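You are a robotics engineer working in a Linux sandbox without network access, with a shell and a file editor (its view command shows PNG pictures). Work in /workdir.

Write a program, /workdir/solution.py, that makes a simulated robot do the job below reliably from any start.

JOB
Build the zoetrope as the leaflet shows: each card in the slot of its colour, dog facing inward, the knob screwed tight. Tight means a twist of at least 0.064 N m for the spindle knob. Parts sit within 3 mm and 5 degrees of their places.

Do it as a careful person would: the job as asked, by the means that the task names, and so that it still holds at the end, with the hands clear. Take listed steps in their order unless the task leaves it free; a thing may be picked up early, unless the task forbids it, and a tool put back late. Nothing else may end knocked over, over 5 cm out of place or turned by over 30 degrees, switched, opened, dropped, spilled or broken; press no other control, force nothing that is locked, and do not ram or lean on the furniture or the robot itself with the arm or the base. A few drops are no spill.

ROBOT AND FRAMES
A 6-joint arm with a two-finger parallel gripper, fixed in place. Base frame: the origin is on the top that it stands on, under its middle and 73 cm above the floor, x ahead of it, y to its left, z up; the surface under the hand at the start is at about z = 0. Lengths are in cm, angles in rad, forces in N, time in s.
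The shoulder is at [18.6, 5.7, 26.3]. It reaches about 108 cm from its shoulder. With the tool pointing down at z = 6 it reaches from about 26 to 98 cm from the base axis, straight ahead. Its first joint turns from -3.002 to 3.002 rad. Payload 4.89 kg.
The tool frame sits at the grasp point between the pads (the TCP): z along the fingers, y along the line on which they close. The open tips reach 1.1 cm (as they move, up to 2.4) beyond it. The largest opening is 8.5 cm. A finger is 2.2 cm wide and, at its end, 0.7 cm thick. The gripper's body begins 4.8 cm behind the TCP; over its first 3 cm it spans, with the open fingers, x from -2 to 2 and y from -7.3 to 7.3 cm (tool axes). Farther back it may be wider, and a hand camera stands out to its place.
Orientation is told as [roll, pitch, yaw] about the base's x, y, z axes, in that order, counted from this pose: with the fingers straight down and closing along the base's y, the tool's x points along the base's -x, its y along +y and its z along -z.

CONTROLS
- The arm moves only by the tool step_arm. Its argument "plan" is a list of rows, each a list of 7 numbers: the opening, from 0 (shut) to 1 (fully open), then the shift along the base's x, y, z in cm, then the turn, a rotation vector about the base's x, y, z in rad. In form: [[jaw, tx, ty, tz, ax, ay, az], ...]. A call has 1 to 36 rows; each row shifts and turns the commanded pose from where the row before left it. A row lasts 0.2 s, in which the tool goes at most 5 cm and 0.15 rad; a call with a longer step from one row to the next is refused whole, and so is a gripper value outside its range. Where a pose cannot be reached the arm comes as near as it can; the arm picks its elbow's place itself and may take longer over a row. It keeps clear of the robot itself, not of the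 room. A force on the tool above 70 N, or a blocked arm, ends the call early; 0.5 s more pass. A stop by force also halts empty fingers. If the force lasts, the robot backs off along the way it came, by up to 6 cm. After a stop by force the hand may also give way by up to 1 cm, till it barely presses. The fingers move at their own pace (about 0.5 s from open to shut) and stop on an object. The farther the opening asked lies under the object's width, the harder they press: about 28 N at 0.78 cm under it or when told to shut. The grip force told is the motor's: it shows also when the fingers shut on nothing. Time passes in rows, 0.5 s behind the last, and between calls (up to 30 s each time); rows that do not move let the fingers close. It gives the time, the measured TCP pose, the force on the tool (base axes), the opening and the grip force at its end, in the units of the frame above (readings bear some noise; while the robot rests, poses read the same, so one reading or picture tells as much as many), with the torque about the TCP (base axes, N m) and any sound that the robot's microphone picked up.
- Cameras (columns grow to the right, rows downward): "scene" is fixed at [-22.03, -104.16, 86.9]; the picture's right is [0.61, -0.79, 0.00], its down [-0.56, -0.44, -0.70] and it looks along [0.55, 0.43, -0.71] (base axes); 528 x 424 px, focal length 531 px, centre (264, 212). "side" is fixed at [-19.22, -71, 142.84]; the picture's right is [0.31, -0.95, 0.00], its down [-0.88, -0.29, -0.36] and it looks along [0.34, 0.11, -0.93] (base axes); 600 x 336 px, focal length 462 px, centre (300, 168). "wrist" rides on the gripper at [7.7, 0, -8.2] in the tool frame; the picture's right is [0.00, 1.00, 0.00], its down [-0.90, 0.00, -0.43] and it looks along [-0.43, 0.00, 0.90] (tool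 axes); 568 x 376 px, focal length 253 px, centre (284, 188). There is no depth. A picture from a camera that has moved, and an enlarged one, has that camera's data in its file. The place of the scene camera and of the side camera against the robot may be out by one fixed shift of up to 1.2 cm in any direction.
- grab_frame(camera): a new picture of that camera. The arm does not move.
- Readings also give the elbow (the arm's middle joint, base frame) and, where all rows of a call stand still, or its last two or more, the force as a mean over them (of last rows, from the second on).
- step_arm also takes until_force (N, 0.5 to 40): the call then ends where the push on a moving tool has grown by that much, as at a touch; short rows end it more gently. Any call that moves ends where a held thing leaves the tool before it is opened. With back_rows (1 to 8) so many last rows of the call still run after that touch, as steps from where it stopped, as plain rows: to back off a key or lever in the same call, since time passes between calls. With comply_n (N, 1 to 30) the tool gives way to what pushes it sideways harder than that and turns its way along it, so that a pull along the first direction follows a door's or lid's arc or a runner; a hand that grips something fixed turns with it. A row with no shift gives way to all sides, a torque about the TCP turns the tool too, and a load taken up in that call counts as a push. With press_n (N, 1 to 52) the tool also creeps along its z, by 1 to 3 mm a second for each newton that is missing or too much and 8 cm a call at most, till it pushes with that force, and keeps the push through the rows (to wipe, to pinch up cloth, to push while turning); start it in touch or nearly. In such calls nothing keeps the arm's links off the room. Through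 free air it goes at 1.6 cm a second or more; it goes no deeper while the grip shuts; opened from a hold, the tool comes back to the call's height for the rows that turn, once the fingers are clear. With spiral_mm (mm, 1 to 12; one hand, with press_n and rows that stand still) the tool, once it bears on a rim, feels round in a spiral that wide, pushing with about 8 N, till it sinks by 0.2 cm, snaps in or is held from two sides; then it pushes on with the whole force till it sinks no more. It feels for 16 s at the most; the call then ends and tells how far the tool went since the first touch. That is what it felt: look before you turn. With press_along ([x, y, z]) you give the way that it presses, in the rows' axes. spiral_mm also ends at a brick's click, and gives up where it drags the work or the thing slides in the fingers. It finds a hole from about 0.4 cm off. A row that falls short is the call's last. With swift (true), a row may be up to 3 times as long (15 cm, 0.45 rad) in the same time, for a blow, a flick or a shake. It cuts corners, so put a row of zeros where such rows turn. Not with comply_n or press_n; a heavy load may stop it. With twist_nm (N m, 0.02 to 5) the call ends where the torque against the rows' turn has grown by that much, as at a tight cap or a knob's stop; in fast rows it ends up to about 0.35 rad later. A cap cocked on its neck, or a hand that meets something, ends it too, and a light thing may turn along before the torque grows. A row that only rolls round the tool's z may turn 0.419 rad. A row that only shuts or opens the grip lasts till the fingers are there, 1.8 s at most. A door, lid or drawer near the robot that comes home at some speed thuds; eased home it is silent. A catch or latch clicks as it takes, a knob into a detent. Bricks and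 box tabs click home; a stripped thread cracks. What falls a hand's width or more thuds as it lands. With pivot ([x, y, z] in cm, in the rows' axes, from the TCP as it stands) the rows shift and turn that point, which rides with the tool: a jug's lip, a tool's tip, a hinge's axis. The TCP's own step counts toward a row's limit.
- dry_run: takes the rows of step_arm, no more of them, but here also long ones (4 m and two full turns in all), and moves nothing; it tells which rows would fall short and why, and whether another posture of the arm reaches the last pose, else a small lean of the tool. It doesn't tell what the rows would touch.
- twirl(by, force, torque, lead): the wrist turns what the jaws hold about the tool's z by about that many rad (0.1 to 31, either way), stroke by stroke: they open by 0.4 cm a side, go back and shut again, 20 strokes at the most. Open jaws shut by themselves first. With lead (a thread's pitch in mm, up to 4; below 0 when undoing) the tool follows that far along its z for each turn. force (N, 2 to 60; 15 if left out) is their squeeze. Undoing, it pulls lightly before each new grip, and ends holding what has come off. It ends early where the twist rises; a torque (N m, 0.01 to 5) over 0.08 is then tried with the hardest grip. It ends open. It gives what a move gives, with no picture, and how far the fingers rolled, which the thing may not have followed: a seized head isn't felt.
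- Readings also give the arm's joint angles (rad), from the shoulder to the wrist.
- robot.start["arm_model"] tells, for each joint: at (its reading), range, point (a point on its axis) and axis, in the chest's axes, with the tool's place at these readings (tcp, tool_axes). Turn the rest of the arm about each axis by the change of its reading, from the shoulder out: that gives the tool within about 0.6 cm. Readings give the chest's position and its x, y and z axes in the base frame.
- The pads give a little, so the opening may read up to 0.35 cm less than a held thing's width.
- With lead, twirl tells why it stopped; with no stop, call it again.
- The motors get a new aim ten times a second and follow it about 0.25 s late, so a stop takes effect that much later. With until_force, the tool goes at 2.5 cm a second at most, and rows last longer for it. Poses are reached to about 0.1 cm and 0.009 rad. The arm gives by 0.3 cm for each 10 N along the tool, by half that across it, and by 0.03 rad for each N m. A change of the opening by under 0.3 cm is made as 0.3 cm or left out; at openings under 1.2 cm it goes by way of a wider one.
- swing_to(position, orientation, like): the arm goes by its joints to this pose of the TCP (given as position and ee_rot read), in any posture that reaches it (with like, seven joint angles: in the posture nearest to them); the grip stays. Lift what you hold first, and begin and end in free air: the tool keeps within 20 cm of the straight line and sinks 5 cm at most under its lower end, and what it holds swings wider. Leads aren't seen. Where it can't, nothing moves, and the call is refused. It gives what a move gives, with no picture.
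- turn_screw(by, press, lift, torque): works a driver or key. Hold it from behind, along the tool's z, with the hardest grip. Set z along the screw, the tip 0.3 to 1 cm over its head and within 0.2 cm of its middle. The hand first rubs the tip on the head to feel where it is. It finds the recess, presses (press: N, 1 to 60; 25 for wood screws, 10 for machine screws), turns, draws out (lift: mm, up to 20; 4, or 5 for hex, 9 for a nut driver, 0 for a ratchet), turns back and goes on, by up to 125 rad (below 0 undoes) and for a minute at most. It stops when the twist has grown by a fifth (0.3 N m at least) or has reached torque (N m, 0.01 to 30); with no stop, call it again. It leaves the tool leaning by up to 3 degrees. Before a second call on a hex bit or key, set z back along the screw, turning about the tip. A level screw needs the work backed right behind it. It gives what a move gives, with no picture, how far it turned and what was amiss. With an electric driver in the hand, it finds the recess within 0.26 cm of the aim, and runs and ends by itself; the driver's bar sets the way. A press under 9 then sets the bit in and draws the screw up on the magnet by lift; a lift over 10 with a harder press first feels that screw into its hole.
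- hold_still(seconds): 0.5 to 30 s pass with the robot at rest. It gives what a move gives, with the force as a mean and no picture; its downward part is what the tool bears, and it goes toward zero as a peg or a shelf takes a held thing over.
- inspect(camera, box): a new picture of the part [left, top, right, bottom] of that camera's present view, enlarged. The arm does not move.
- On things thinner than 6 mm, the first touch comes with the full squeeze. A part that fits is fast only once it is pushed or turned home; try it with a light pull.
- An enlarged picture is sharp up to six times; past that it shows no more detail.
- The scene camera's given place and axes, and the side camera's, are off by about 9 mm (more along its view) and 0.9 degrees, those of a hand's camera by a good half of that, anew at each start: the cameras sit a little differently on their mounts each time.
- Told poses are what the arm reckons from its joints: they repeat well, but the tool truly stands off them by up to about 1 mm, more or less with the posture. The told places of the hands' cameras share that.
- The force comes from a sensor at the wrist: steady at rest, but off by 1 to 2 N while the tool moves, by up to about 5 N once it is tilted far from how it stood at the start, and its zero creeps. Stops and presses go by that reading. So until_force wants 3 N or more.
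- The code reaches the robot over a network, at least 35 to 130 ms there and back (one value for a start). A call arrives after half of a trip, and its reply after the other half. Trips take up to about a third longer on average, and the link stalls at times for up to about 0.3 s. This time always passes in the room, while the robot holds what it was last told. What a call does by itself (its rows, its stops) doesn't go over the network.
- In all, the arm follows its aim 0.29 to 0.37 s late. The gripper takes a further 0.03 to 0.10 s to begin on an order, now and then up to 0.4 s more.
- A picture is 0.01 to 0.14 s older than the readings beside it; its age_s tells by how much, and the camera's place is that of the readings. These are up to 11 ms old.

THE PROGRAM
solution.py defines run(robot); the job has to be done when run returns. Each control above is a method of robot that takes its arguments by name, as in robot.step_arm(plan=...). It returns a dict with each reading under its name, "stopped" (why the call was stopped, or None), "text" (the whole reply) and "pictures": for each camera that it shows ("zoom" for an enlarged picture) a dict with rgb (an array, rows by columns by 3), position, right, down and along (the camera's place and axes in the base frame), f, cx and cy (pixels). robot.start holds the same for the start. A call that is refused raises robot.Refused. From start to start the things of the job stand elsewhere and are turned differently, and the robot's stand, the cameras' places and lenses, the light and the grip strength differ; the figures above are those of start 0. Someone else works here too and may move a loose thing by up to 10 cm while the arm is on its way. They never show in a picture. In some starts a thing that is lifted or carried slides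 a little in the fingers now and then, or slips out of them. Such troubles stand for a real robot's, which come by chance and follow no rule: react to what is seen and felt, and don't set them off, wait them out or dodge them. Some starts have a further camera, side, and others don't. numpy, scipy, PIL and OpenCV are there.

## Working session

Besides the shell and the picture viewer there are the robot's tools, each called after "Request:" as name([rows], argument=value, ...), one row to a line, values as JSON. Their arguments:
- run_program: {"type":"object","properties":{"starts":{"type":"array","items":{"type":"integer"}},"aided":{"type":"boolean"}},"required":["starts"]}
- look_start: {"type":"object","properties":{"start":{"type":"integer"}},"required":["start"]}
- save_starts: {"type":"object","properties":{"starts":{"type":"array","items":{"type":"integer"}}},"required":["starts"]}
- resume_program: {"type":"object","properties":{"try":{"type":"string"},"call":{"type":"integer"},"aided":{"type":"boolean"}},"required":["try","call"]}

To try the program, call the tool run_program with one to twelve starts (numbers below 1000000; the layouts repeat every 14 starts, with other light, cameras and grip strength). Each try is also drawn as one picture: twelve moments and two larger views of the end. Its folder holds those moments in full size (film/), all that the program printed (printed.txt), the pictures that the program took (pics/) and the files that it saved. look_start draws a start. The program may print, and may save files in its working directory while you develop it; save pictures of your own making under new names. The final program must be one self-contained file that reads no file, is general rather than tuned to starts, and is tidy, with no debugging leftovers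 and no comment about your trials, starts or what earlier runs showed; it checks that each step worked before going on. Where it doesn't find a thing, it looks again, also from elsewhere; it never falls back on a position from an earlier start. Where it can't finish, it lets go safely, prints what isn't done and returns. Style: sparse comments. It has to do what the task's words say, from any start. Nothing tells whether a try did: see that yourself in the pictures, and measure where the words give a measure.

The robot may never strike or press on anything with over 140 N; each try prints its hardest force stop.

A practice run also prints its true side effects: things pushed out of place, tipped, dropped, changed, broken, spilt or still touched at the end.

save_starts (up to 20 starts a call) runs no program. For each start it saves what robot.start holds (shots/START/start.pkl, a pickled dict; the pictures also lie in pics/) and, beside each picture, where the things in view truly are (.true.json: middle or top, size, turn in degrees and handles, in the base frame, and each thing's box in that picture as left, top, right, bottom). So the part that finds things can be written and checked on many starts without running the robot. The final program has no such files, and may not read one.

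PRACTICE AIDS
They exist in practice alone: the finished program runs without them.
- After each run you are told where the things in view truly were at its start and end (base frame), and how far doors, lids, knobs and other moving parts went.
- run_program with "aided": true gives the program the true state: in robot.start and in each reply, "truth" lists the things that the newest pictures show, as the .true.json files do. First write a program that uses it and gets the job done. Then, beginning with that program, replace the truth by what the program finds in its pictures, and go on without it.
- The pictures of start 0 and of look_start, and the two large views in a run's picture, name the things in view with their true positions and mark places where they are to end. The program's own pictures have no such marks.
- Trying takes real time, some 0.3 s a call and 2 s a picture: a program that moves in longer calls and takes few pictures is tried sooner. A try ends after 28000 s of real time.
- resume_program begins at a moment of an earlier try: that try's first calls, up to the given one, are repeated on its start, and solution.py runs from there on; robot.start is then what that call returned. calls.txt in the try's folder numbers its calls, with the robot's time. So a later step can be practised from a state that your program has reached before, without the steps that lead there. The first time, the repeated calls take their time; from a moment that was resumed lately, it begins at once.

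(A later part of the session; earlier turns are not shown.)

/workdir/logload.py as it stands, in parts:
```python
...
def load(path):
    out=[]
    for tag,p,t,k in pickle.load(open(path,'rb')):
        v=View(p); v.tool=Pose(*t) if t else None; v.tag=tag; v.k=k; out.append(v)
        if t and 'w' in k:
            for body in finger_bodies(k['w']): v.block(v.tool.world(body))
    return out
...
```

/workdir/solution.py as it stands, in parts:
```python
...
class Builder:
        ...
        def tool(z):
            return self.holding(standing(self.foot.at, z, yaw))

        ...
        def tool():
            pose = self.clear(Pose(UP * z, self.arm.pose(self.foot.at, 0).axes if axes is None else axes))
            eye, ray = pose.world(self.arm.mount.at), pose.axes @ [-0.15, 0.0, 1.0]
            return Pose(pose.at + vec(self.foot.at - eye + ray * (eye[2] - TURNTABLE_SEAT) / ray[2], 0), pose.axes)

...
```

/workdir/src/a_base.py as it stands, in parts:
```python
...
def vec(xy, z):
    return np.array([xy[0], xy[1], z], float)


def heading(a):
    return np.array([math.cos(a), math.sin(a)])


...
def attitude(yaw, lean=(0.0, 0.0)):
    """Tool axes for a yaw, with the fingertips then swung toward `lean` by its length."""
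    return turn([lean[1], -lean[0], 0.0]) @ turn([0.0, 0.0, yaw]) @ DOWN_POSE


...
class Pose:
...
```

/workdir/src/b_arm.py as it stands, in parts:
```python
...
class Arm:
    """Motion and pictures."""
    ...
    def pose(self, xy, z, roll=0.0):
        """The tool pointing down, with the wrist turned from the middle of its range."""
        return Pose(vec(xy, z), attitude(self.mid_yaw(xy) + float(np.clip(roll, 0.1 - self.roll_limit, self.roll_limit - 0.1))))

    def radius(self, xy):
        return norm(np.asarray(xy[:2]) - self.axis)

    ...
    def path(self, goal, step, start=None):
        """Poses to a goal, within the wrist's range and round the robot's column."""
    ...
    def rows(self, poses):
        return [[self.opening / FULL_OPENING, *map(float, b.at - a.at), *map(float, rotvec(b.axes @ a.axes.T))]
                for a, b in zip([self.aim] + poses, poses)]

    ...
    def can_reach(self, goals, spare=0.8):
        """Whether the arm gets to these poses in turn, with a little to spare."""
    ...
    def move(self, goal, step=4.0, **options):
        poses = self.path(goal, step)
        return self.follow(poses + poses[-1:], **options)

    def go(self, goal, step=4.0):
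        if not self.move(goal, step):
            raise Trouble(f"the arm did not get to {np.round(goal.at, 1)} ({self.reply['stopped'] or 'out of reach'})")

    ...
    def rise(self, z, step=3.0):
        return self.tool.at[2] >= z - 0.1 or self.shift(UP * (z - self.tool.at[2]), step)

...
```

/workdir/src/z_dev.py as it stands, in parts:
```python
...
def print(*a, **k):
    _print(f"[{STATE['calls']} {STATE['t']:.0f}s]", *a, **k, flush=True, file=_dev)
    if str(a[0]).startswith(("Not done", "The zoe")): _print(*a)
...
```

View /tmp/d.png

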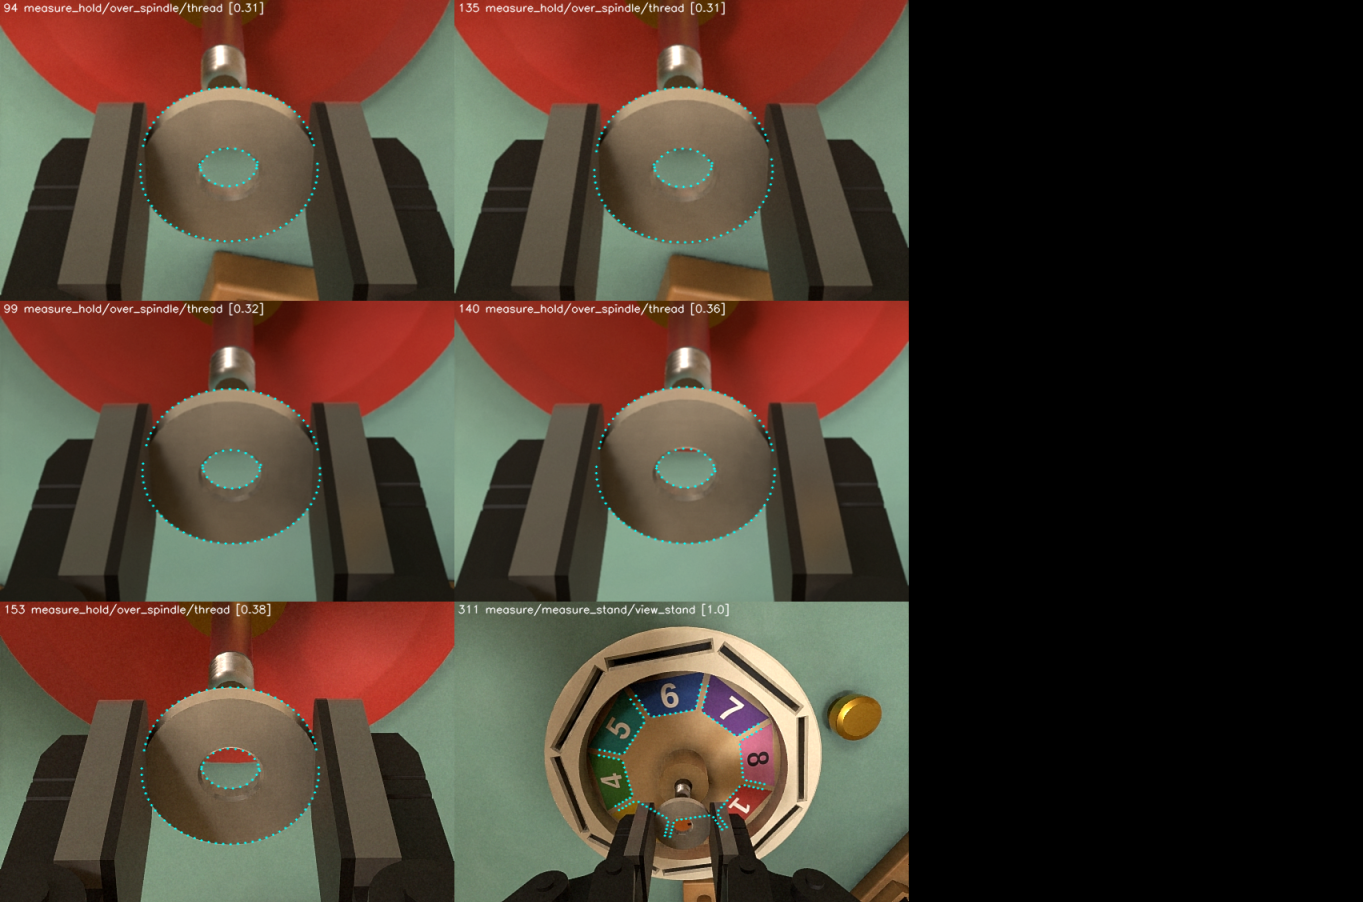

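```bash
cd /workdir; ls runs | grep -E "start(23|25|9|11)$"; head -c 1500 runs/01[34]_start23/printed.txt; echo; sed -n 1,69p src/x_data.py | head -40; python - <<'EOF'
import pickle,numpy as np
st=pickle.load(open(f'shots/9/start.pkl','rb')); print(st['arm_model'])
EOF
awk '{n=substr($1,2)+0; if(n>=45&&n<=95)print}' runs/019_start8/dev.txt | grep -v "  fit" | cut -c1-170
```

```text
014_start23
014_start25
019_start11
019_start9
cal [-2.76  2.27 -4.72 -0.05 -0.12 -0.02 -7.32  3.47  0.04] 0.010648525349206649 [ 18.66 -50.25   0.  ]
8


import pickle
LOG=[]
def run(robot):
    try: main(robot)
    finally: pickle.dump(LOG,open('log.pkl','wb'))
def main(robot):
    np.set_printoptions(precision=2,suppress=True)
    a=Arm(robot)
    T={}
    class Spy:
        def __getattr__(s,n):
            f=getattr(robot,n)
            def g(**k):
                r=f(**k)
                for t in r.get('truth',[]):
                    L=T.setdefault(t['name'],[])
                    L[:]=[u for u in L if norm(np.subtract(u['centre'],t['centre']))>1]+[t]
                s.last=r
                return r
            return g
    spy=a.robot=Spy()
    def keep(tag,v,**k):
        if v.tool: k['w']=a.width
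        LOG.append((tag,dict(rgb=v.rgb,f=v.f,cx=v.centre[0]+.5,cy=v.centre[1]+.5,position=v.eye.at,right=v.eye.axes[:,0],down=v.eye.axes[:,1],along=v.eye.axes[:,2]),v.tool and (v.tool.at,v.tool.axes),dict(k,truth=spy.last.get('truth'))))
    def P(xy,z,yaw,lean=(0,0)): return Pose(vec(xy,z),attitude(yaw,lean))
    q,xy=max((c for p in robot.start['pictures'].values() for c in spot_foot(View(p),a.axis,100)),key=lambda c:c[0])
    a.rise(36); m=a.mid_yaw(xy); a.go(P(xy,36,m))
    q,xy=spot_foot(a.look(),xy,15)[0]
    foot=standing(xy); views=[]
    for dy,z in ((0,26),(1.4,12),(2.8,26),(2.8,12),(0,12),(-1.4,26),(-2.8,12),(-1.4,12)):
        a.go(P(foot.at[:2]+heading(m+dy)*2,z,m+dy)); views.append(a.look(foot.world(drum(8,0,1))))
    x=np.zeros(9); m0=a.mount
    def fp(x):
        p=foot.nudged([*x[6:8],0,0,0,0]); return Pose(p.at,p.axes@np.diag([1+x[8],1+x[8],1]))
    for reach in (1.2,.6,.3,.15,.1):
        p=fp(x); marks=[trace(v,p,foot_shape(v.eye.at-p.at),reach) for v in views]
        def mis(x):
            for v in views: v.eye=v.tool*m0.nudged(x[:6])
            return np.concatenate([edge_misfit(v,fp(x),k) for v,k in zip(views,marks)])
{'at': [-2.05338, 0.76306, 0.0, 0.96796, 1.73014, 1.5708, -2.05425], 'range': [[-2.96706, 2.96706], [-1.65806, 1.95477], [0.0, 0.0], [0.03491, 2.86234], [-1.15192, 4.76475], [-2.96706, 2.96706], [-3.05433, 3.05433]], 'point': [[6.0, 0.0, 0.0], [18.22, -6.4, 0.0], [18.22, -6.4, 0.0], [-7.01, -26.34, 30.72], [-24.97, -60.62, 24.47], [-13.72, -66.51, 24.47], [-18.35, -75.37, 14.47]], 'axis': [[0.0, 0.0, 1.0], [0.8858, -0.464, 0.0], [0.0, 0.0, 0.0], [0.8858, -0.464, 0.0], [-0.8858, 0.464, 0.0], [0.464, 0.8858, 0.0008], [0.0004, 0.0007, -1.0]], 'slides': [False, False, False, False, False, False, False], 'tcp': [-18.35, -75.36, 0.26],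 'tool_axes': [[-1.0, -0.0009, -0.0004], [-0.0009, 1.0, 0.0007], [0.0004, 0.0007, -1.0]]}
[47 57s]    located collar [  3.83 -41.81   0.  ] 0
[52 57s]    grip (array([  4.08, -41.95,   2.78]), 1.42, array([-0.1 ,  0.06]))
[55 64s]  > take collar [  3.88 -41.74   0.  ] [  4.12 -41.88   2.78]
[61 72s] Trouble with the collar: the jaws shut to 0.0 cm, which is not the collar
[61 72s]  > recover
[71 85s]    threaded collar False
[71 85s]  > thread collar 2.0
[75 90s]    located collar [ -4.75 -45.41   0.  ] 0
[92 90s]    grip (array([ -3.95, -46.05,   2.91]), 1.4, array([-0.35,  0.28]))
[95 96s]  > take collar [ -4.81 -45.29   0.  ] [ -4.01 -45.93   2.91]
```

```bash
cd /workdir; cat > /tmp/x.py <<'EOF'

def run(robot):
    a=Arm(robot); a.rise(34); print(a.reply['text'][:300])
    g=a.pose((18.7,-50.2),34)
    print(robot.dry_run(plan=a.rows(a.path(g,4.0)))['text'][:900])
    print(robot.dry_run(plan=a.rows(a.path(g,4.0)[::-6][::-1]))['text'][:900])
    print(a.can_reach([g]))
    a.move(g); print(a.reply['text'][:900])
EOF
cat src/a_base.py src/b_arm.py /tmp/x.py > solution.py
```

```text
(no output)
```

Request:
run_program(starts=[9], aided=true)

```text
start 9: the program ran to its end; ended at 3 s after 5 calls; force stops 0; side effects: none; picture: runs/020_start9/film.png
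truly, at the start (base frame, cm): zoetrope foot middle [18.7, -50.2, 4.1], turned 157.0 degrees; picture card middle [24.3, -33.6, 5.5], turned -91.0 degrees; picture card middle [33.0, -65.3, 5.5], turned -92.0 degrees; picture card middle [29.4, -25.8, 5.5], turned -91.0 degrees; picture card middle [37.8, -73.4, 5.5], turned -92.0 degrees; picture card middle [24.4, -25.6, 5.5], turned -91.0 degrees; picture card middle [38.0, -65.4, 5.5], turned -92.0 degrees; picture card middle [32.8, -73.3, 5.5], turned -92.0 degrees; picture card middle [29.3, -33.8, 5.5], turned -91.0 degrees; slotted turntable middle [10.5, -91.0, 1.4], turned 47.0 degrees; rim ring middle [10.8, -29.1, 0.7], turned 3.0 degrees; bearing collar middle [21.5, -64.3, 0.9], turned 163.0 degrees; nylon washer middle [13.4, -62.7, 2.3], turned 95.0 degrees; nylon washer middle [13.9, -68.2, 2.3], turned 95.0 degrees; spindle knob middle [37.4, -24.8, 1.2], turned -60.0 degrees; peg block middle [13.6, -65.4, 1.3], turned -85.0 degrees
truly, at the end (base frame, cm): zoetrope foot middle [18.7, -50.2, 4.1], turned 157.0 degrees; picture card middle [24.3, -33.6, 5.5], turned -91.0 degrees; picture card middle [33.0, -65.3, 5.5], turned -92.0 degrees; picture card middle [29.4, -25.8, 5.5], turned -91.0 degrees; picture card middle [37.8, -73.4, 5.5], turned -92.0 degrees; picture card middle [24.4, -25.6, 5.5], turned -91.0 degrees; picture card middle [38.0, -65.4, 5.5], turned -92.0 degrees; picture card middle [32.8, -73.3, 5.5], turned -92.0 degrees; picture card middle [29.3, -33.8, 5.5], turned -91.0 degrees; slotted turntable middle [10.5, -91.0, 1.4], turned 47.0 degrees; rim ring middle [10.8, -29.1, 0.7], turned 3.0 degrees; bearing collar middle [21.5, -64.3, 0.9], turned 163.0 degrees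; nylon washer middle [13.4, -62.7, 2.3], turned 95.0 degrees; nylon washer middle [13.9, -68.2, 2.3], turned 95.0 degrees; spindle knob middle [37.4, -24.8, 1.2], turned -60.0 degrees
time_s: 1.4
position: [-18.37, -75.34, 33.97]
ee_rot: [0.0, 0.0, 0.001]
wrist_force: [-0.7, 0.3, -0.3]
torque: [-0.03, -0.1, -0.03]
width: 8.51
finger_force: 0.2
joint angles: [-2.054, 0.747, 0.0, 0.806, 1.553, 1.571, -2.054]
elbow: [-6.8, -25.88, 57.5]
joints allow a turn about the tool's z of: [5.
would fall short: row 1, 2, 3, 4, 5, 6, 7, 8, 9, 10, 11, 12, 13, 14 (row 1: the arm would meet the robot's body; short by 3.1 cm and 0.122 rad; another posture of the arm reaches the last pose)
would fall short: row 1, 2, 3 (row 1: the arm would meet the robot's body; short by 6.3 cm and 0.244 rad; another posture of the arm reaches the last pose)
False
time_s: 2.7
position: [-18.23, -75.32, 33.95]
ee_rot: [0.0, 0.0, -0.007]
wrist_force: [-0.6, 0.4, 0.3]
torque: [-0.05, -0.08, -0.01]
width: 8.51
finger_force: 0.0
joint angles: [-2.053, 0.744, 0.0, 0.812, 1.555, 1.571, -2.044]
elbow: [-6.7, -25.79, 57.61]
out of reach, approached as far as the arm can: row 1 (row 1: the arm would meet the robot's body; short by 3.1 cm and 0.122 rad)
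joints allow a turn about the tool's z of: [5.061, -0.873]
chest position: [-0.01, 0.01, 26.29]
chest axes: [[1.0, 0.0, 0.0], [0.0, 1.0, 0.0], [0.0, 0.0, 1.0]]
```

```bash
cd /workdir; cat > /tmp/x.py <<'EOF'

def run(robot):
    a=Arm(robot); a.rise(34)
    def P(q1,r,z):
        xy=a.axis+r*heading(q1+math.asin(a.offset/r)); return Pose(vec(xy,z),attitude(q1+1.5))
    a.go(P(-2.07,79,34)); a.go(P(-2.07,79,44))
    ok=a.move(P(-2.07,55,44)); print(ok,a.reply['joint angles'])
    ok=a.move(P(-1.6,55,44)); print(ok,a.reply['joint angles'])
    for z in (3,14,24,34,44):
        line=[]
        for r in (40,50,60,70,80):
            qs=np.arange(-1.7,-2.4,-0.025)
            poses=[P(-1.6,r,z)]+[P(q,r,z) for q in qs]
            t=robot.dry_run(plan=a.rows(poses))['text']
            if 'fall short' in t:
                k=int(t.split('row ')[1].split(',')[0].split(' ')[0]); line.append(f"r{r}:{qs[max(k-2,0)]:.2f}{'' if 'body' in t else '*'}")
            else: line.append(f"r{r}:free")
        print(z,*line)
EOF
cat src/a_base.py src/b_arm.py /tmp/x.py > solution.py
```

```text
(no output)
```

Request:
run_program(starts=[9], aided=true)

```text
start 9: the program crashed; ended at 3 s after 2 calls; force stops 0; side effects: none; picture: runs/021_start9/film.png
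truly, at the start (base frame, cm): zoetrope foot middle [18.7, -50.2, 4.1], turned 157.0 degrees; picture card middle [24.3, -33.6, 5.5], turned -91.0 degrees; picture card middle [33.0, -65.3, 5.5], turned -92.0 degrees; picture card middle [29.4, -25.8, 5.5], turned -91.0 degrees; picture card middle [37.8, -73.4, 5.5], turned -92.0 degrees; picture card middle [24.4, -25.6, 5.5], turned -91.0 degrees; picture card middle [38.0, -65.4, 5.5], turned -92.0 degrees; picture card middle [32.8, -73.3, 5.5], turned -92.0 degrees; picture card middle [29.3, -33.8, 5.5], turned -91.0 degrees; slotted turntable middle [10.5, -91.0, 1.4], turned 47.0 degrees; rim ring middle [10.8, -29.1, 0.7], turned 3.0 degrees; bearing collar middle [21.5, -64.3, 0.9], turned 163.0 degrees; nylon washer middle [13.4, -62.7, 2.3], turned 95.0 degrees; nylon washer middle [13.9, -68.2, 2.3], turned 95.0 degrees; spindle knob middle [37.4, -24.8, 1.2], turned -60.0 degrees; peg block middle [13.6, -65.4, 1.3], turned -85.0 degrees
truly, at the end (base frame, cm): zoetrope foot middle [18.7, -50.2, 4.1], turned 157.0 degrees; picture card middle [24.3, -33.6, 5.5], turned -91.0 degrees; picture card middle [33.0, -65.3, 5.5], turned -92.0 degrees; picture card middle [29.4, -25.8, 5.5], turned -91.0 degrees; picture card middle [37.8, -73.4, 5.5], turned -92.0 degrees; picture card middle [24.4, -25.6, 5.5], turned -91.0 degrees; picture card middle [38.0, -65.4, 5.5], turned -92.0 degrees; picture card middle [32.8, -73.3, 5.5], turned -92.0 degrees; picture card middle [29.3, -33.8, 5.5], turned -91.0 degrees; slotted turntable middle [10.5, -91.0, 1.4], turned 47.0 degrees; rim ring middle [10.8, -29.1, 0.7], turned 3.0 degrees; bearing collar middle [21.5, -64.3, 0.9], turned 163.0 degrees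; nylon washer middle [13.4, -62.7, 2.3], turned 95.0 degrees; nylon washer middle [13.9, -68.2, 2.3], turned 95.0 degrees; spindle knob middle [37.4, -24.8, 1.2], turned -60.0 degrees
Traceback (most recent call last):
  File "solution.py", line 312, in run
    a.go(P(-2.07,79,34)); a.go(P(-2.07,79,44))
    ~~~~^^^^^^^^^^^^^^^^
  File "solution.py", line 261, in go
    raise Trouble(f"the arm did not get to {np.round(goal.at, 1)} ({self.reply['stopped'] or 'out of reach'})")
<run_path>.Trouble: the arm did not get to [-19.5 -74.8  34. ] (out of reach)
```

```bash
cd /workdir; cat > /tmp/x.py <<'EOF'

def run(robot):
    a=Arm(robot)
    def P(q1,r,z):
        xy=a.axis+r*heading(q1+math.asin(a.offset/r)); return Pose(vec(xy,z),attitude(q1+1.9))
    def probe():
        q=a.reply['joint angles'][0]; r=a.radius(a.tool.at); z=a.tool.at[2]; out=[]
        for d in ((.04,0,0),(-.04,0,0),(0,-3,0),(0,3,0),(0,0,3),(0,0,-3)):
            out.append('x' if 'fall short' in robot.dry_run(plan=a.rows([P(q+d[0],r+d[1],z+d[2])]))['text'] else 'ok')
        print(q,round(r),round(z),a.reply['joint angles'][1],out)
    probe(); a.rise(34); probe(); a.rise(38); probe()
    for r in (72,64,56):
        print(a.move(P(-2.054,r,38))); probe()
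    ok=a.move(P(-1.6,55,38)); print(ok,a.reply['joint angles'])
    for z in (3,14,24,34,44):
        line=[]
        for r in (40,50,60,70,80):
            qs=np.arange(-1.7,-2.4,-0.025)
            poses=[P(-1.6,r,z)]+[P(q,r,z) for q in qs]
            t=robot.dry_run(plan=a.rows(poses))['text']
            if 'fall short' in t:
                k=int(t.split('row ')[1].split(',')[0].split(' ')[0]); line.append(f"r{r}:{qs[max(k-2,0)]:.2f}{'' if 'body' in t else '*'}")
            else: line.append(f"r{r}:free")
        print(z,*line)
EOF
cat src/a_base.py src/b_arm.py /tmp/x.py > solution.py
```

```text
(no output)
```

Request:
run_program(starts=[9], aided=true)

```text
start 9: the program ran to its end; ended at 14 s after 67 calls; force stops 0; side effects: none; picture: runs/022_start9/film.png
truly, at the start (base frame, cm): zoetrope foot middle [18.7, -50.2, 4.1], turned 157.0 degrees; picture card middle [24.3, -33.6, 5.5], turned -91.0 degrees; picture card middle [33.0, -65.3, 5.5], turned -92.0 degrees; picture card middle [29.4, -25.8, 5.5], turned -91.0 degrees; picture card middle [37.8, -73.4, 5.5], turned -92.0 degrees; picture card middle [24.4, -25.6, 5.5], turned -91.0 degrees; picture card middle [38.0, -65.4, 5.5], turned -92.0 degrees; picture card middle [32.8, -73.3, 5.5], turned -92.0 degrees; picture card middle [29.3, -33.8, 5.5], turned -91.0 degrees; slotted turntable middle [10.5, -91.0, 1.4], turned 47.0 degrees; rim ring middle [10.8, -29.1, 0.7], turned 3.0 degrees; bearing collar middle [21.5, -64.3, 0.9], turned 163.0 degrees; nylon washer middle [13.4, -62.7, 2.3], turned 95.0 degrees; nylon washer middle [13.9, -68.2, 2.3], turned 95.0 degrees; spindle knob middle [37.4, -24.8, 1.2], turned -60.0 degrees; peg block middle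 [13.6, -65.4, 1.3], turned -85.0 degrees
truly, at the end (base frame, cm): zoetrope foot middle [18.7, -50.2, 4.1], turned 157.0 degrees; picture card middle [24.3, -33.6, 5.5], turned -91.0 degrees; picture card middle [33.0, -65.3, 5.5], turned -92.0 degrees; picture card middle [29.4, -25.8, 5.5], turned -91.0 degrees; picture card middle [37.8, -73.4, 5.5], turned -92.0 degrees; picture card middle [24.4, -25.6, 5.5], turned -91.0 degrees; picture card middle [38.0, -65.4, 5.5], turned -92.0 degrees; picture card middle [32.8, -73.3, 5.5], turned -92.0 degrees; picture card middle [29.3, -33.8, 5.5], turned -91.0 degrees; slotted turntable middle [10.5, -91.0, 1.4], turned 47.0 degrees; rim ring middle [10.8, -29.1, 0.7], turned 3.0 degrees; bearing collar middle [21.5, -64.3, 0.9], turned 163.0 degrees; nylon washer middle [13.4, -62.7, 2.3], turned 95.0 degrees; nylon washer middle [13.9, -68.2, 2.3], turned 95.0 degrees; spindle knob middle [37.4, -24.8, 1.2], turned -60.0 degrees
-2.053 79 27 0.763 ['ok', 'x', 'x', 'ok', 'ok', 'ok']
-2.054 79 34 0.747 ['ok', 'x', 'x', 'ok', 'ok', 'ok']
-2.054 79 38 0.757 ['ok', 'x', 'x', 'ok', 'ok', 'ok']
False
-2.053 79 38 0.745 ['ok', 'x', 'x', 'ok', 'ok', 'x']
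False
-2.053 79 38 0.745 ['ok', 'x', 'x', 'ok', 'ok', 'x']
False
-2.053 79 38 0.745 ['ok', 'x', 'x', 'ok', 'ok', 'x']
False [-2.053, 0.745, 0.0, 0.705, 1.45, 1.571, -2.046]
3 r40:-1.70 r50:-1.70 r60:-1.70 r70:-1.70 r80:free
14 r40:-1.70 r50:-1.70 r60:-1.70 r70:-1.70 r80:-2.32
24 r40:-1.70 r50:-1.70 r60:-1.70 r70:-1.70 r80:-2.12
34 r40:-1.70 r50:-1.70 r60:-1.70 r70:-1.70 r80:-2.10
44 r40:-1.70 r50:-1.70 r60:-1.70 r70:-1.70 r80:-2.27
```

```bash
cd /workdir && ls && wc -l src/* && cat mk.sh sub.py summ.sh && cat src/a_base.py src/b_arm.py
```

```text
col.py
data.py
geoload.py
lay.py
logload.py
lv.py
mk.sh
mont.py
pics
runs
shots
show.py
solution.py
src
start0
sub.py
summ.sh
t1.py
t2.py
t3.py
t_card.py
t_foot.py
t_hold.py
t_hold2.py
t_slide.py
t_spot.py
t_wall.py
  137 src/a_base.py
  169 src/b_arm.py
  128 src/c_fit.py
  117 src/d_parts.py
  267 src/e_spot.py
  653 src/f_build.py
   69 src/x_data.py
   45 src/x_geo.py
  106 src/x_phys.py
   21 src/x_t.py
   25 src/x_tight.py
   80 src/z_dev.py
 1817 total
#!/bin/bash
cd /workdir; cat src/a_base.py src/b_arm.py src/c_fit.py src/d_parts.py src/e_spot.py src/f_build.py > solution.py
[ "$1" = final ] || cat src/z_dev.py >> solution.py
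python -c "import ast;ast.parse(open('solution.py').read())"; python -m pyflakes solution.py 2>/dev/null | head
def sub(f,a,b):
    s=open(f).read(); assert s.count(a)==1,(f,a,s.count(a)); open(f,'w').write(s.replace(a,b))
def between(f,a,b,new):
    s=open(f).read(); assert s.count(a)==1,(a,s.count(a)); i=s.index(a); j=s.index(b,i+1); open(f,'w').write(s[:i]+new+s[j:])
A='src/a_base.py';B='src/b_arm.py';C='src/c_fit.py';D='src/d_parts.py';E='src/e_spot.py';F='src/f_build.py';Z='src/z_dev.py'
#!/bin/bash
for d in /workdir/runs/$1*; do echo "== $(basename $d)"; grep -E "Trouble|Not done|is built|stopped [-0-9]|left the tool|Error|Traceback|ring at|ring check|lift |threaded.*False|> (spin|draw_near|search)|while putting|cpu|twists|NOTE" $d/dev.txt | cut -c1-${2:-170}; done
"""Builds the running dog zoetrope. Lengths are in cm, angles in rad, in the robot's base frame."""
import math

import cv2
import numpy as np
from scipy.spatial.transform import Rotation

PI = math.pi
UP = np.array([0.0, 0.0, 1.0])
DOWN_POSE = np.diag([-1.0, 1.0, -1.0])
FULL_OPENING = 8.52


class Trouble(Exception):
    """A step did not work and may be tried again."""


def vec(xy, z):
    return np.array([xy[0], xy[1], z], float)


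def heading(a):
    return np.array([math.cos(a), math.sin(a)])


def bearing(v):
    return math.atan2(v[1], v[0])


def norm(v):
    return float(np.linalg.norm(v))


def wrap(a, period=2 * PI):
    return (a + period / 2) % period - period / 2


def grid(*spans):
    """All combinations of values within each (extent, step) about zero."""
    return np.stack(np.meshgrid(*[np.arange(-round(e / s), round(e / s) + 1) * s for e, s in spans], indexing="ij"), -1).reshape(-1, len(spans))


def turn(rotvec):
    return cv2.Rodrigues(np.asarray(rotvec, float))[0]


def rotvec(matrix):
    return Rotation.from_matrix(matrix).as_rotvec()


def attitude(yaw, lean=(0.0, 0.0)):
    """Tool axes for a yaw, with the fingertips then swung toward `lean` by its length."""
    return turn([lean[1], -lean[0], 0.0]) @ turn([0.0, 0.0, yaw]) @ DOWN_POSE


def yaw_and_lean(axes):
    z = axes[:, 2]
    lean = z[:2] / max(norm(z[:2]), 1e-9) * math.atan2(norm(z[:2]), -z[2])
    return bearing(-(turn([-lean[1], lean[0], 0.0]) @ axes)[:, 0]), lean


def tip_reach(opening):
    """How far the fingertips stand beyond the TCP at an opening."""
    return float(np.interp(opening, [0, 1.5, 3, 4.5, 6, 7.5, 8.5], [2.42, 2.41, 2.33, 2.16, 1.88, 1.47, 1.1]))


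class Pose:
    def __init__(self, at, axes=None):
        self.at = np.array(at, float)
        self.axes = np.eye(3) if axes is None else axes

    def world(self, points):
        return np.asarray(points, float) @ self.axes.T + self.at

    def local(self, points):
        return (np.asarray(points, float) - self.at) @ self.axes

    def __mul__(self, other):
        return Pose(self.world(other.at), self.axes @ other.axes)

    def inverse(self):
        return Pose(-self.at @ self.axes, self.axes.T)

    def nudged(self, d):
        """Shifted and turned along its own axes."""
        return self * Pose(d[:3], turn(d[3:6]))

    @property
    def yaw(self):
        return bearing(self.axes[:, 0])


def standing(xy, z=0.0, yaw=0.0):
    return Pose(vec(xy, z), turn(UP * yaw))


class View:
    """A picture with its camera."""

    def __init__(self, picture):
        self.rgb = picture["rgb"]
        self.f = float(picture["f"])
        self.centre = np.array([picture["cx"], picture["cy"]], float) - 0.5
        axes = Rotation.from_matrix(np.array([picture[k] for k in ("right", "down", "along")]).T).as_matrix()
        self.eye = Pose(picture["position"], axes)
        self.tool = None
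        self.size = np.array(self.rgb.shape[1::-1])
        self.smooth = cv2.GaussianBlur(self.rgb.astype(np.float32), (0, 0), 0.8)
        self.cover = np.zeros(self.rgb.shape[:2], np.uint8)

    def project(self, points):
        q = self.eye.local(points)
        return self.centre + self.f * q[..., :2] / np.maximum(q[..., 2:], 1e-3)

    def on_level(self, pixels, z):
        q = (np.asarray(pixels, float) - self.centre) / self.f
        ray = np.concatenate([q, np.ones_like(q[..., :1])], -1) @ self.eye.axes.T
        return self.eye.at + ray * (z - self.eye.at[2]) / np.minimum(ray[..., 2:], -1e-3)

    def scale(self, point):
        """Pixels per cm at a point."""
        return self.f / max(self.eye.local(point)[2], 1e-3)

    def block(self, corners):
        """Marks a convex body as standing in the way."""
        hull = cv2.convexHull(np.clip(self.project(corners), -2e4, 2e4).round().astype(np.int32))
        cv2.fillConvexPoly(self.cover, hull, 1)

    def shows(self, pixels, margin=1):
        p = np.clip(pixels.round(), 0, self.size - 1).astype(int)
        inside = np.all((pixels >= margin) & (pixels <= self.size - 1 - margin), -1)
        return inside & (self.cover[p[..., 1], p[..., 0]] == 0)

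    def sample(self, pixels):
        grid = np.asarray(pixels, np.float32).reshape(len(pixels), -1, 2)
        colours = cv2.remap(self.smooth, grid, None, cv2.INTER_LINEAR, borderMode=cv2.BORDER_REPLICATE)
        return colours.reshape(*np.shape(pixels)[:-1], 3)


def box(x, y, z):
    return np.array([[a, b, c] for a in x for b in y for c in z], float)


def drum(radius, z0, z1):
    return np.array([vec(radius * heading(a), z) for a in np.arange(16) * PI / 8 for z in (z0, z1)])


def finger_bodies(opening):
    """Convex pieces, in tool axes, that enclose the two fingers."""
    tip, gap = tip_reach(opening), opening / 2
    pad = box((-1.2, 1.2), (gap - 0.05, gap + 0.85), (tip + 0.08, tip - 3.9))
    joint = np.vstack([box((-0.9, 0.9), (gap + 0.5, gap + 1.5), (tip - 0.8,)),
                       box((-1.5, 1.5), (gap + 0.2, gap + 2.6), (tip - 4.0,))])
    link = np.vstack([box((-2.0, 2.0), (gap - 0.1, gap + 3.2), (tip - 4.0,)), box((-2.1, 2.1), (0.0, 7.4), (-6.0,))])
    return [body * [1, side, 1] for body in (pad, joint, link) for side in (1, -1)]


class Arm:
    """Motion and pictures."""

    def __init__(self, robot):
        self.robot = robot
        model = robot.start["arm_model"]
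        self.axis = np.array(model["point"][0][:2]) + robot.start["chest position"][:2]
        self.offset = abs(float((np.array(model["tcp"]) - model["point"][0]) @ model["axis"][1]))
        self.roll_limit = min(np.abs(model["range"][-1])) - 0.1
        self.opening = FULL_OPENING
        self.aim = Pose([0.0, 0.0, -100.0])
        self.note(robot.start)
        self.lens = View(robot.start["pictures"]["wrist"])
        self.mount = self.tool.inverse() * self.lens.eye

    def note(self, reply):
        self.reply = reply
        self.tool = Pose(reply["position"], Rotation.from_euler("xyz", reply["ee_rot"]).as_matrix() @ DOWN_POSE)
        self.width = reply["width"]
        self.force = np.array(reply["wrist_force"], float)
        astray = norm(self.tool.at - self.aim.at) > 0.13 or norm(rotvec(self.tool.axes @ self.aim.axes.T)) > 0.008
        if astray or reply["stopped"]:
            self.aim = self.tool
        return reply

    def mid_yaw(self, xy):
        """The yaw at which the wrist joint is in the middle of its range."""
        d = np.asarray(xy[:2]) - self.axis
        return bearing(d) - math.asin(min(1.0, self.offset / norm(d)))

    def roll(self, xy, yaw):
        return wrap(yaw - self.mid_yaw(xy))

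    def pose(self, xy, z, roll=0.0):
        """The tool pointing down, with the wrist turned from the middle of its range."""
        return Pose(vec(xy, z), attitude(self.mid_yaw(xy) + float(np.clip(roll, 0.1 - self.roll_limit, self.roll_limit - 0.1))))

    def radius(self, xy):
        return norm(np.asarray(xy[:2]) - self.axis)

    def outward(self, xy):
        return (np.asarray(xy[:2]) - self.axis) / self.radius(xy)

    def follow(self, poses, **options):
        """Runs through tool poses; tells whether the last one was reached unhindered."""
        for i in range(0, len(poses), 36):
            plan = self.rows(poses[i:i + 36])
            self.aim = pose = poses[i + len(plan) - 1]
            try:
                self.note(self.robot.step_arm(plan=plan, **options))
            except self.robot.Refused as refusal:
                self.aim = self.tool
                raise Trouble(f"a move was refused ({refusal})")
            if "left the tool" in (self.reply["stopped"] or ""):
                raise Trouble("it slipped out of the fingers")
            if self.reply["stopped"] or norm(self.tool.at - pose.at) > 0.8:
                return False
        return norm(rotvec(self.tool.axes @ pose.axes.T)) < 0.05

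    def path(self, goal, step, start=None):
        """Poses to a goal, within the wrist's range and round the robot's column."""
        start = start or self.aim
        (yaw0, lean0), (yaw, lean) = yaw_and_lean(start.axes), yaw_and_lean(goal.axes)
        roll0, limit = self.roll(start.at, yaw0), self.roll_limit + 0.07
        roll = float(np.clip(self.roll(goal.at, yaw), -limit, limit))
        nearest = min(self.radius(start.at), self.radius(goal.at), 34.0)
        rows = max(1, int(abs(roll - roll0) / 0.16), int(norm(goal.at - start.at) / step))
        while True:
            poses = [start]
            for t in np.arange(1, rows + 1) / rows:
                p = start.at + (goal.at - start.at) * t
                p[:2] = self.axis + self.outward(p) * max(self.radius(p), nearest)
                poses.append(Pose(p, attitude(self.mid_yaw(p) + roll0 + (roll - roll0) * t, lean0 + (lean - lean0) * t)))
            if all(norm(b.at - a.at) <= step and np.trace(b.axes @ a.axes.T) > 2.982 for a, b in zip(poses, poses[1:])):
                return poses[1:]
            rows += 1 + rows // 8

    def rows(self, poses):
        return [[self.opening / FULL_OPENING, *map(float, b.at - a.at), *map(float, rotvec(b.axes @ a.axes.T))]
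                for a, b in zip([self.aim] + poses, poses)]

    def strain(self, xy):
        """The direction in which a place is hard to reach."""
        out = self.outward(xy)
        if self.radius(xy) > 76 or self.radius(xy) < 33:
            return out * np.sign(self.radius(xy) - 50)
        return heading(bearing(out) + math.copysign(PI / 2, out[1]))

    def can_reach(self, goals, spare=0.8):
        """Whether the arm gets to these poses in turn, with a little to spare."""
        if any(abs(self.roll(goal.at, yaw_and_lean(goal.axes)[0])) > self.roll_limit for goal in goals):
            return False
        poses = [self.aim]
        for goal in goals:
            poses += self.path(Pose(goal.at + vec(self.strain(goal.at) * spare, 0), goal.axes), 4.0, poses[-1])[::-6][::-1]
        return "would fall short" not in self.robot.dry_run(plan=self.rows(poses[1:][-36:]))

    def move(self, goal, step=4.0, **options):
        poses = self.path(goal, step)
        return self.follow(poses + poses[-1:], **options)

    def go(self, goal, step=4.0):
        if not self.move(goal, step):
            raise Trouble(f"the arm did not get to {np.round(goal.at, 1)} ({self.reply['stopped'] or 'out of reach'})")

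    def trim(self, goal):
        """Creeps up on a pose through the play of the joints."""
        self.go(goal, 2.0)
        for _ in range(5):
            error, twist = goal.at - self.tool.at, rotvec(goal.axes @ self.tool.axes.T)
            if norm(error[:2]) < 0.04 and abs(error[2]) < 0.08 and norm(twist) < 0.005:
                break
            self.follow([Pose(self.aim.at + 0.7 * error, turn(0.7 * twist) @ self.aim.axes)] * 2)

    def shift(self, d, step=2.0, **options):
        n = max(1, math.ceil(norm(d) / step))
        return self.follow([Pose(self.aim.at + np.array(d) * k / n, self.aim.axes) for k in range(1, n + 1)], **options)

    def sink(self, z, step=0.5, force=5.0):
        """Lowers the TCP to a height; tells whether nothing was met."""
        return self.shift(UP * (z - self.tool.at[2]), step, until_force=force)

    def rise(self, z, step=3.0):
        return self.tool.at[2] >= z - 0.1 or self.shift(UP * (z - self.tool.at[2]), step)

    def jaws(self, opening):
        self.opening = float(np.clip(opening, 0, FULL_OPENING))
        self.follow([self.aim] * 3)
        return self.width

    def look(self, points=None):
        """A wrist picture, enlarged onto the given points, with the fingers masked."""
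        lens = self.lens
        lens.eye = self.tool * self.mount
        half = lens.size / 2
        if points is not None:
            pixels = np.clip(lens.project(points), 0, lens.size)
            low, high = pixels.min(0), pixels.max(0)
            half = half * np.clip(((high - low) / lens.size).max(), 1 / 6, 1)
        if half[0] > 0.47 * lens.size[0]:
            view = View(self.robot.grab_frame(camera="wrist")["pictures"]["wrist"])
        else:
            middle = np.clip((low + high) / 2, half, lens.size - half)
            frame = [int(round(v)) for v in (*(middle - half), *(middle + half))]
            view = View(self.robot.inspect(camera="wrist", box=frame)["pictures"]["zoom"])
        view.tool, view.eye = self.tool, lens.eye
        for body in finger_bodies(self.width):
            view.block(self.tool.world(body))
        return view
```

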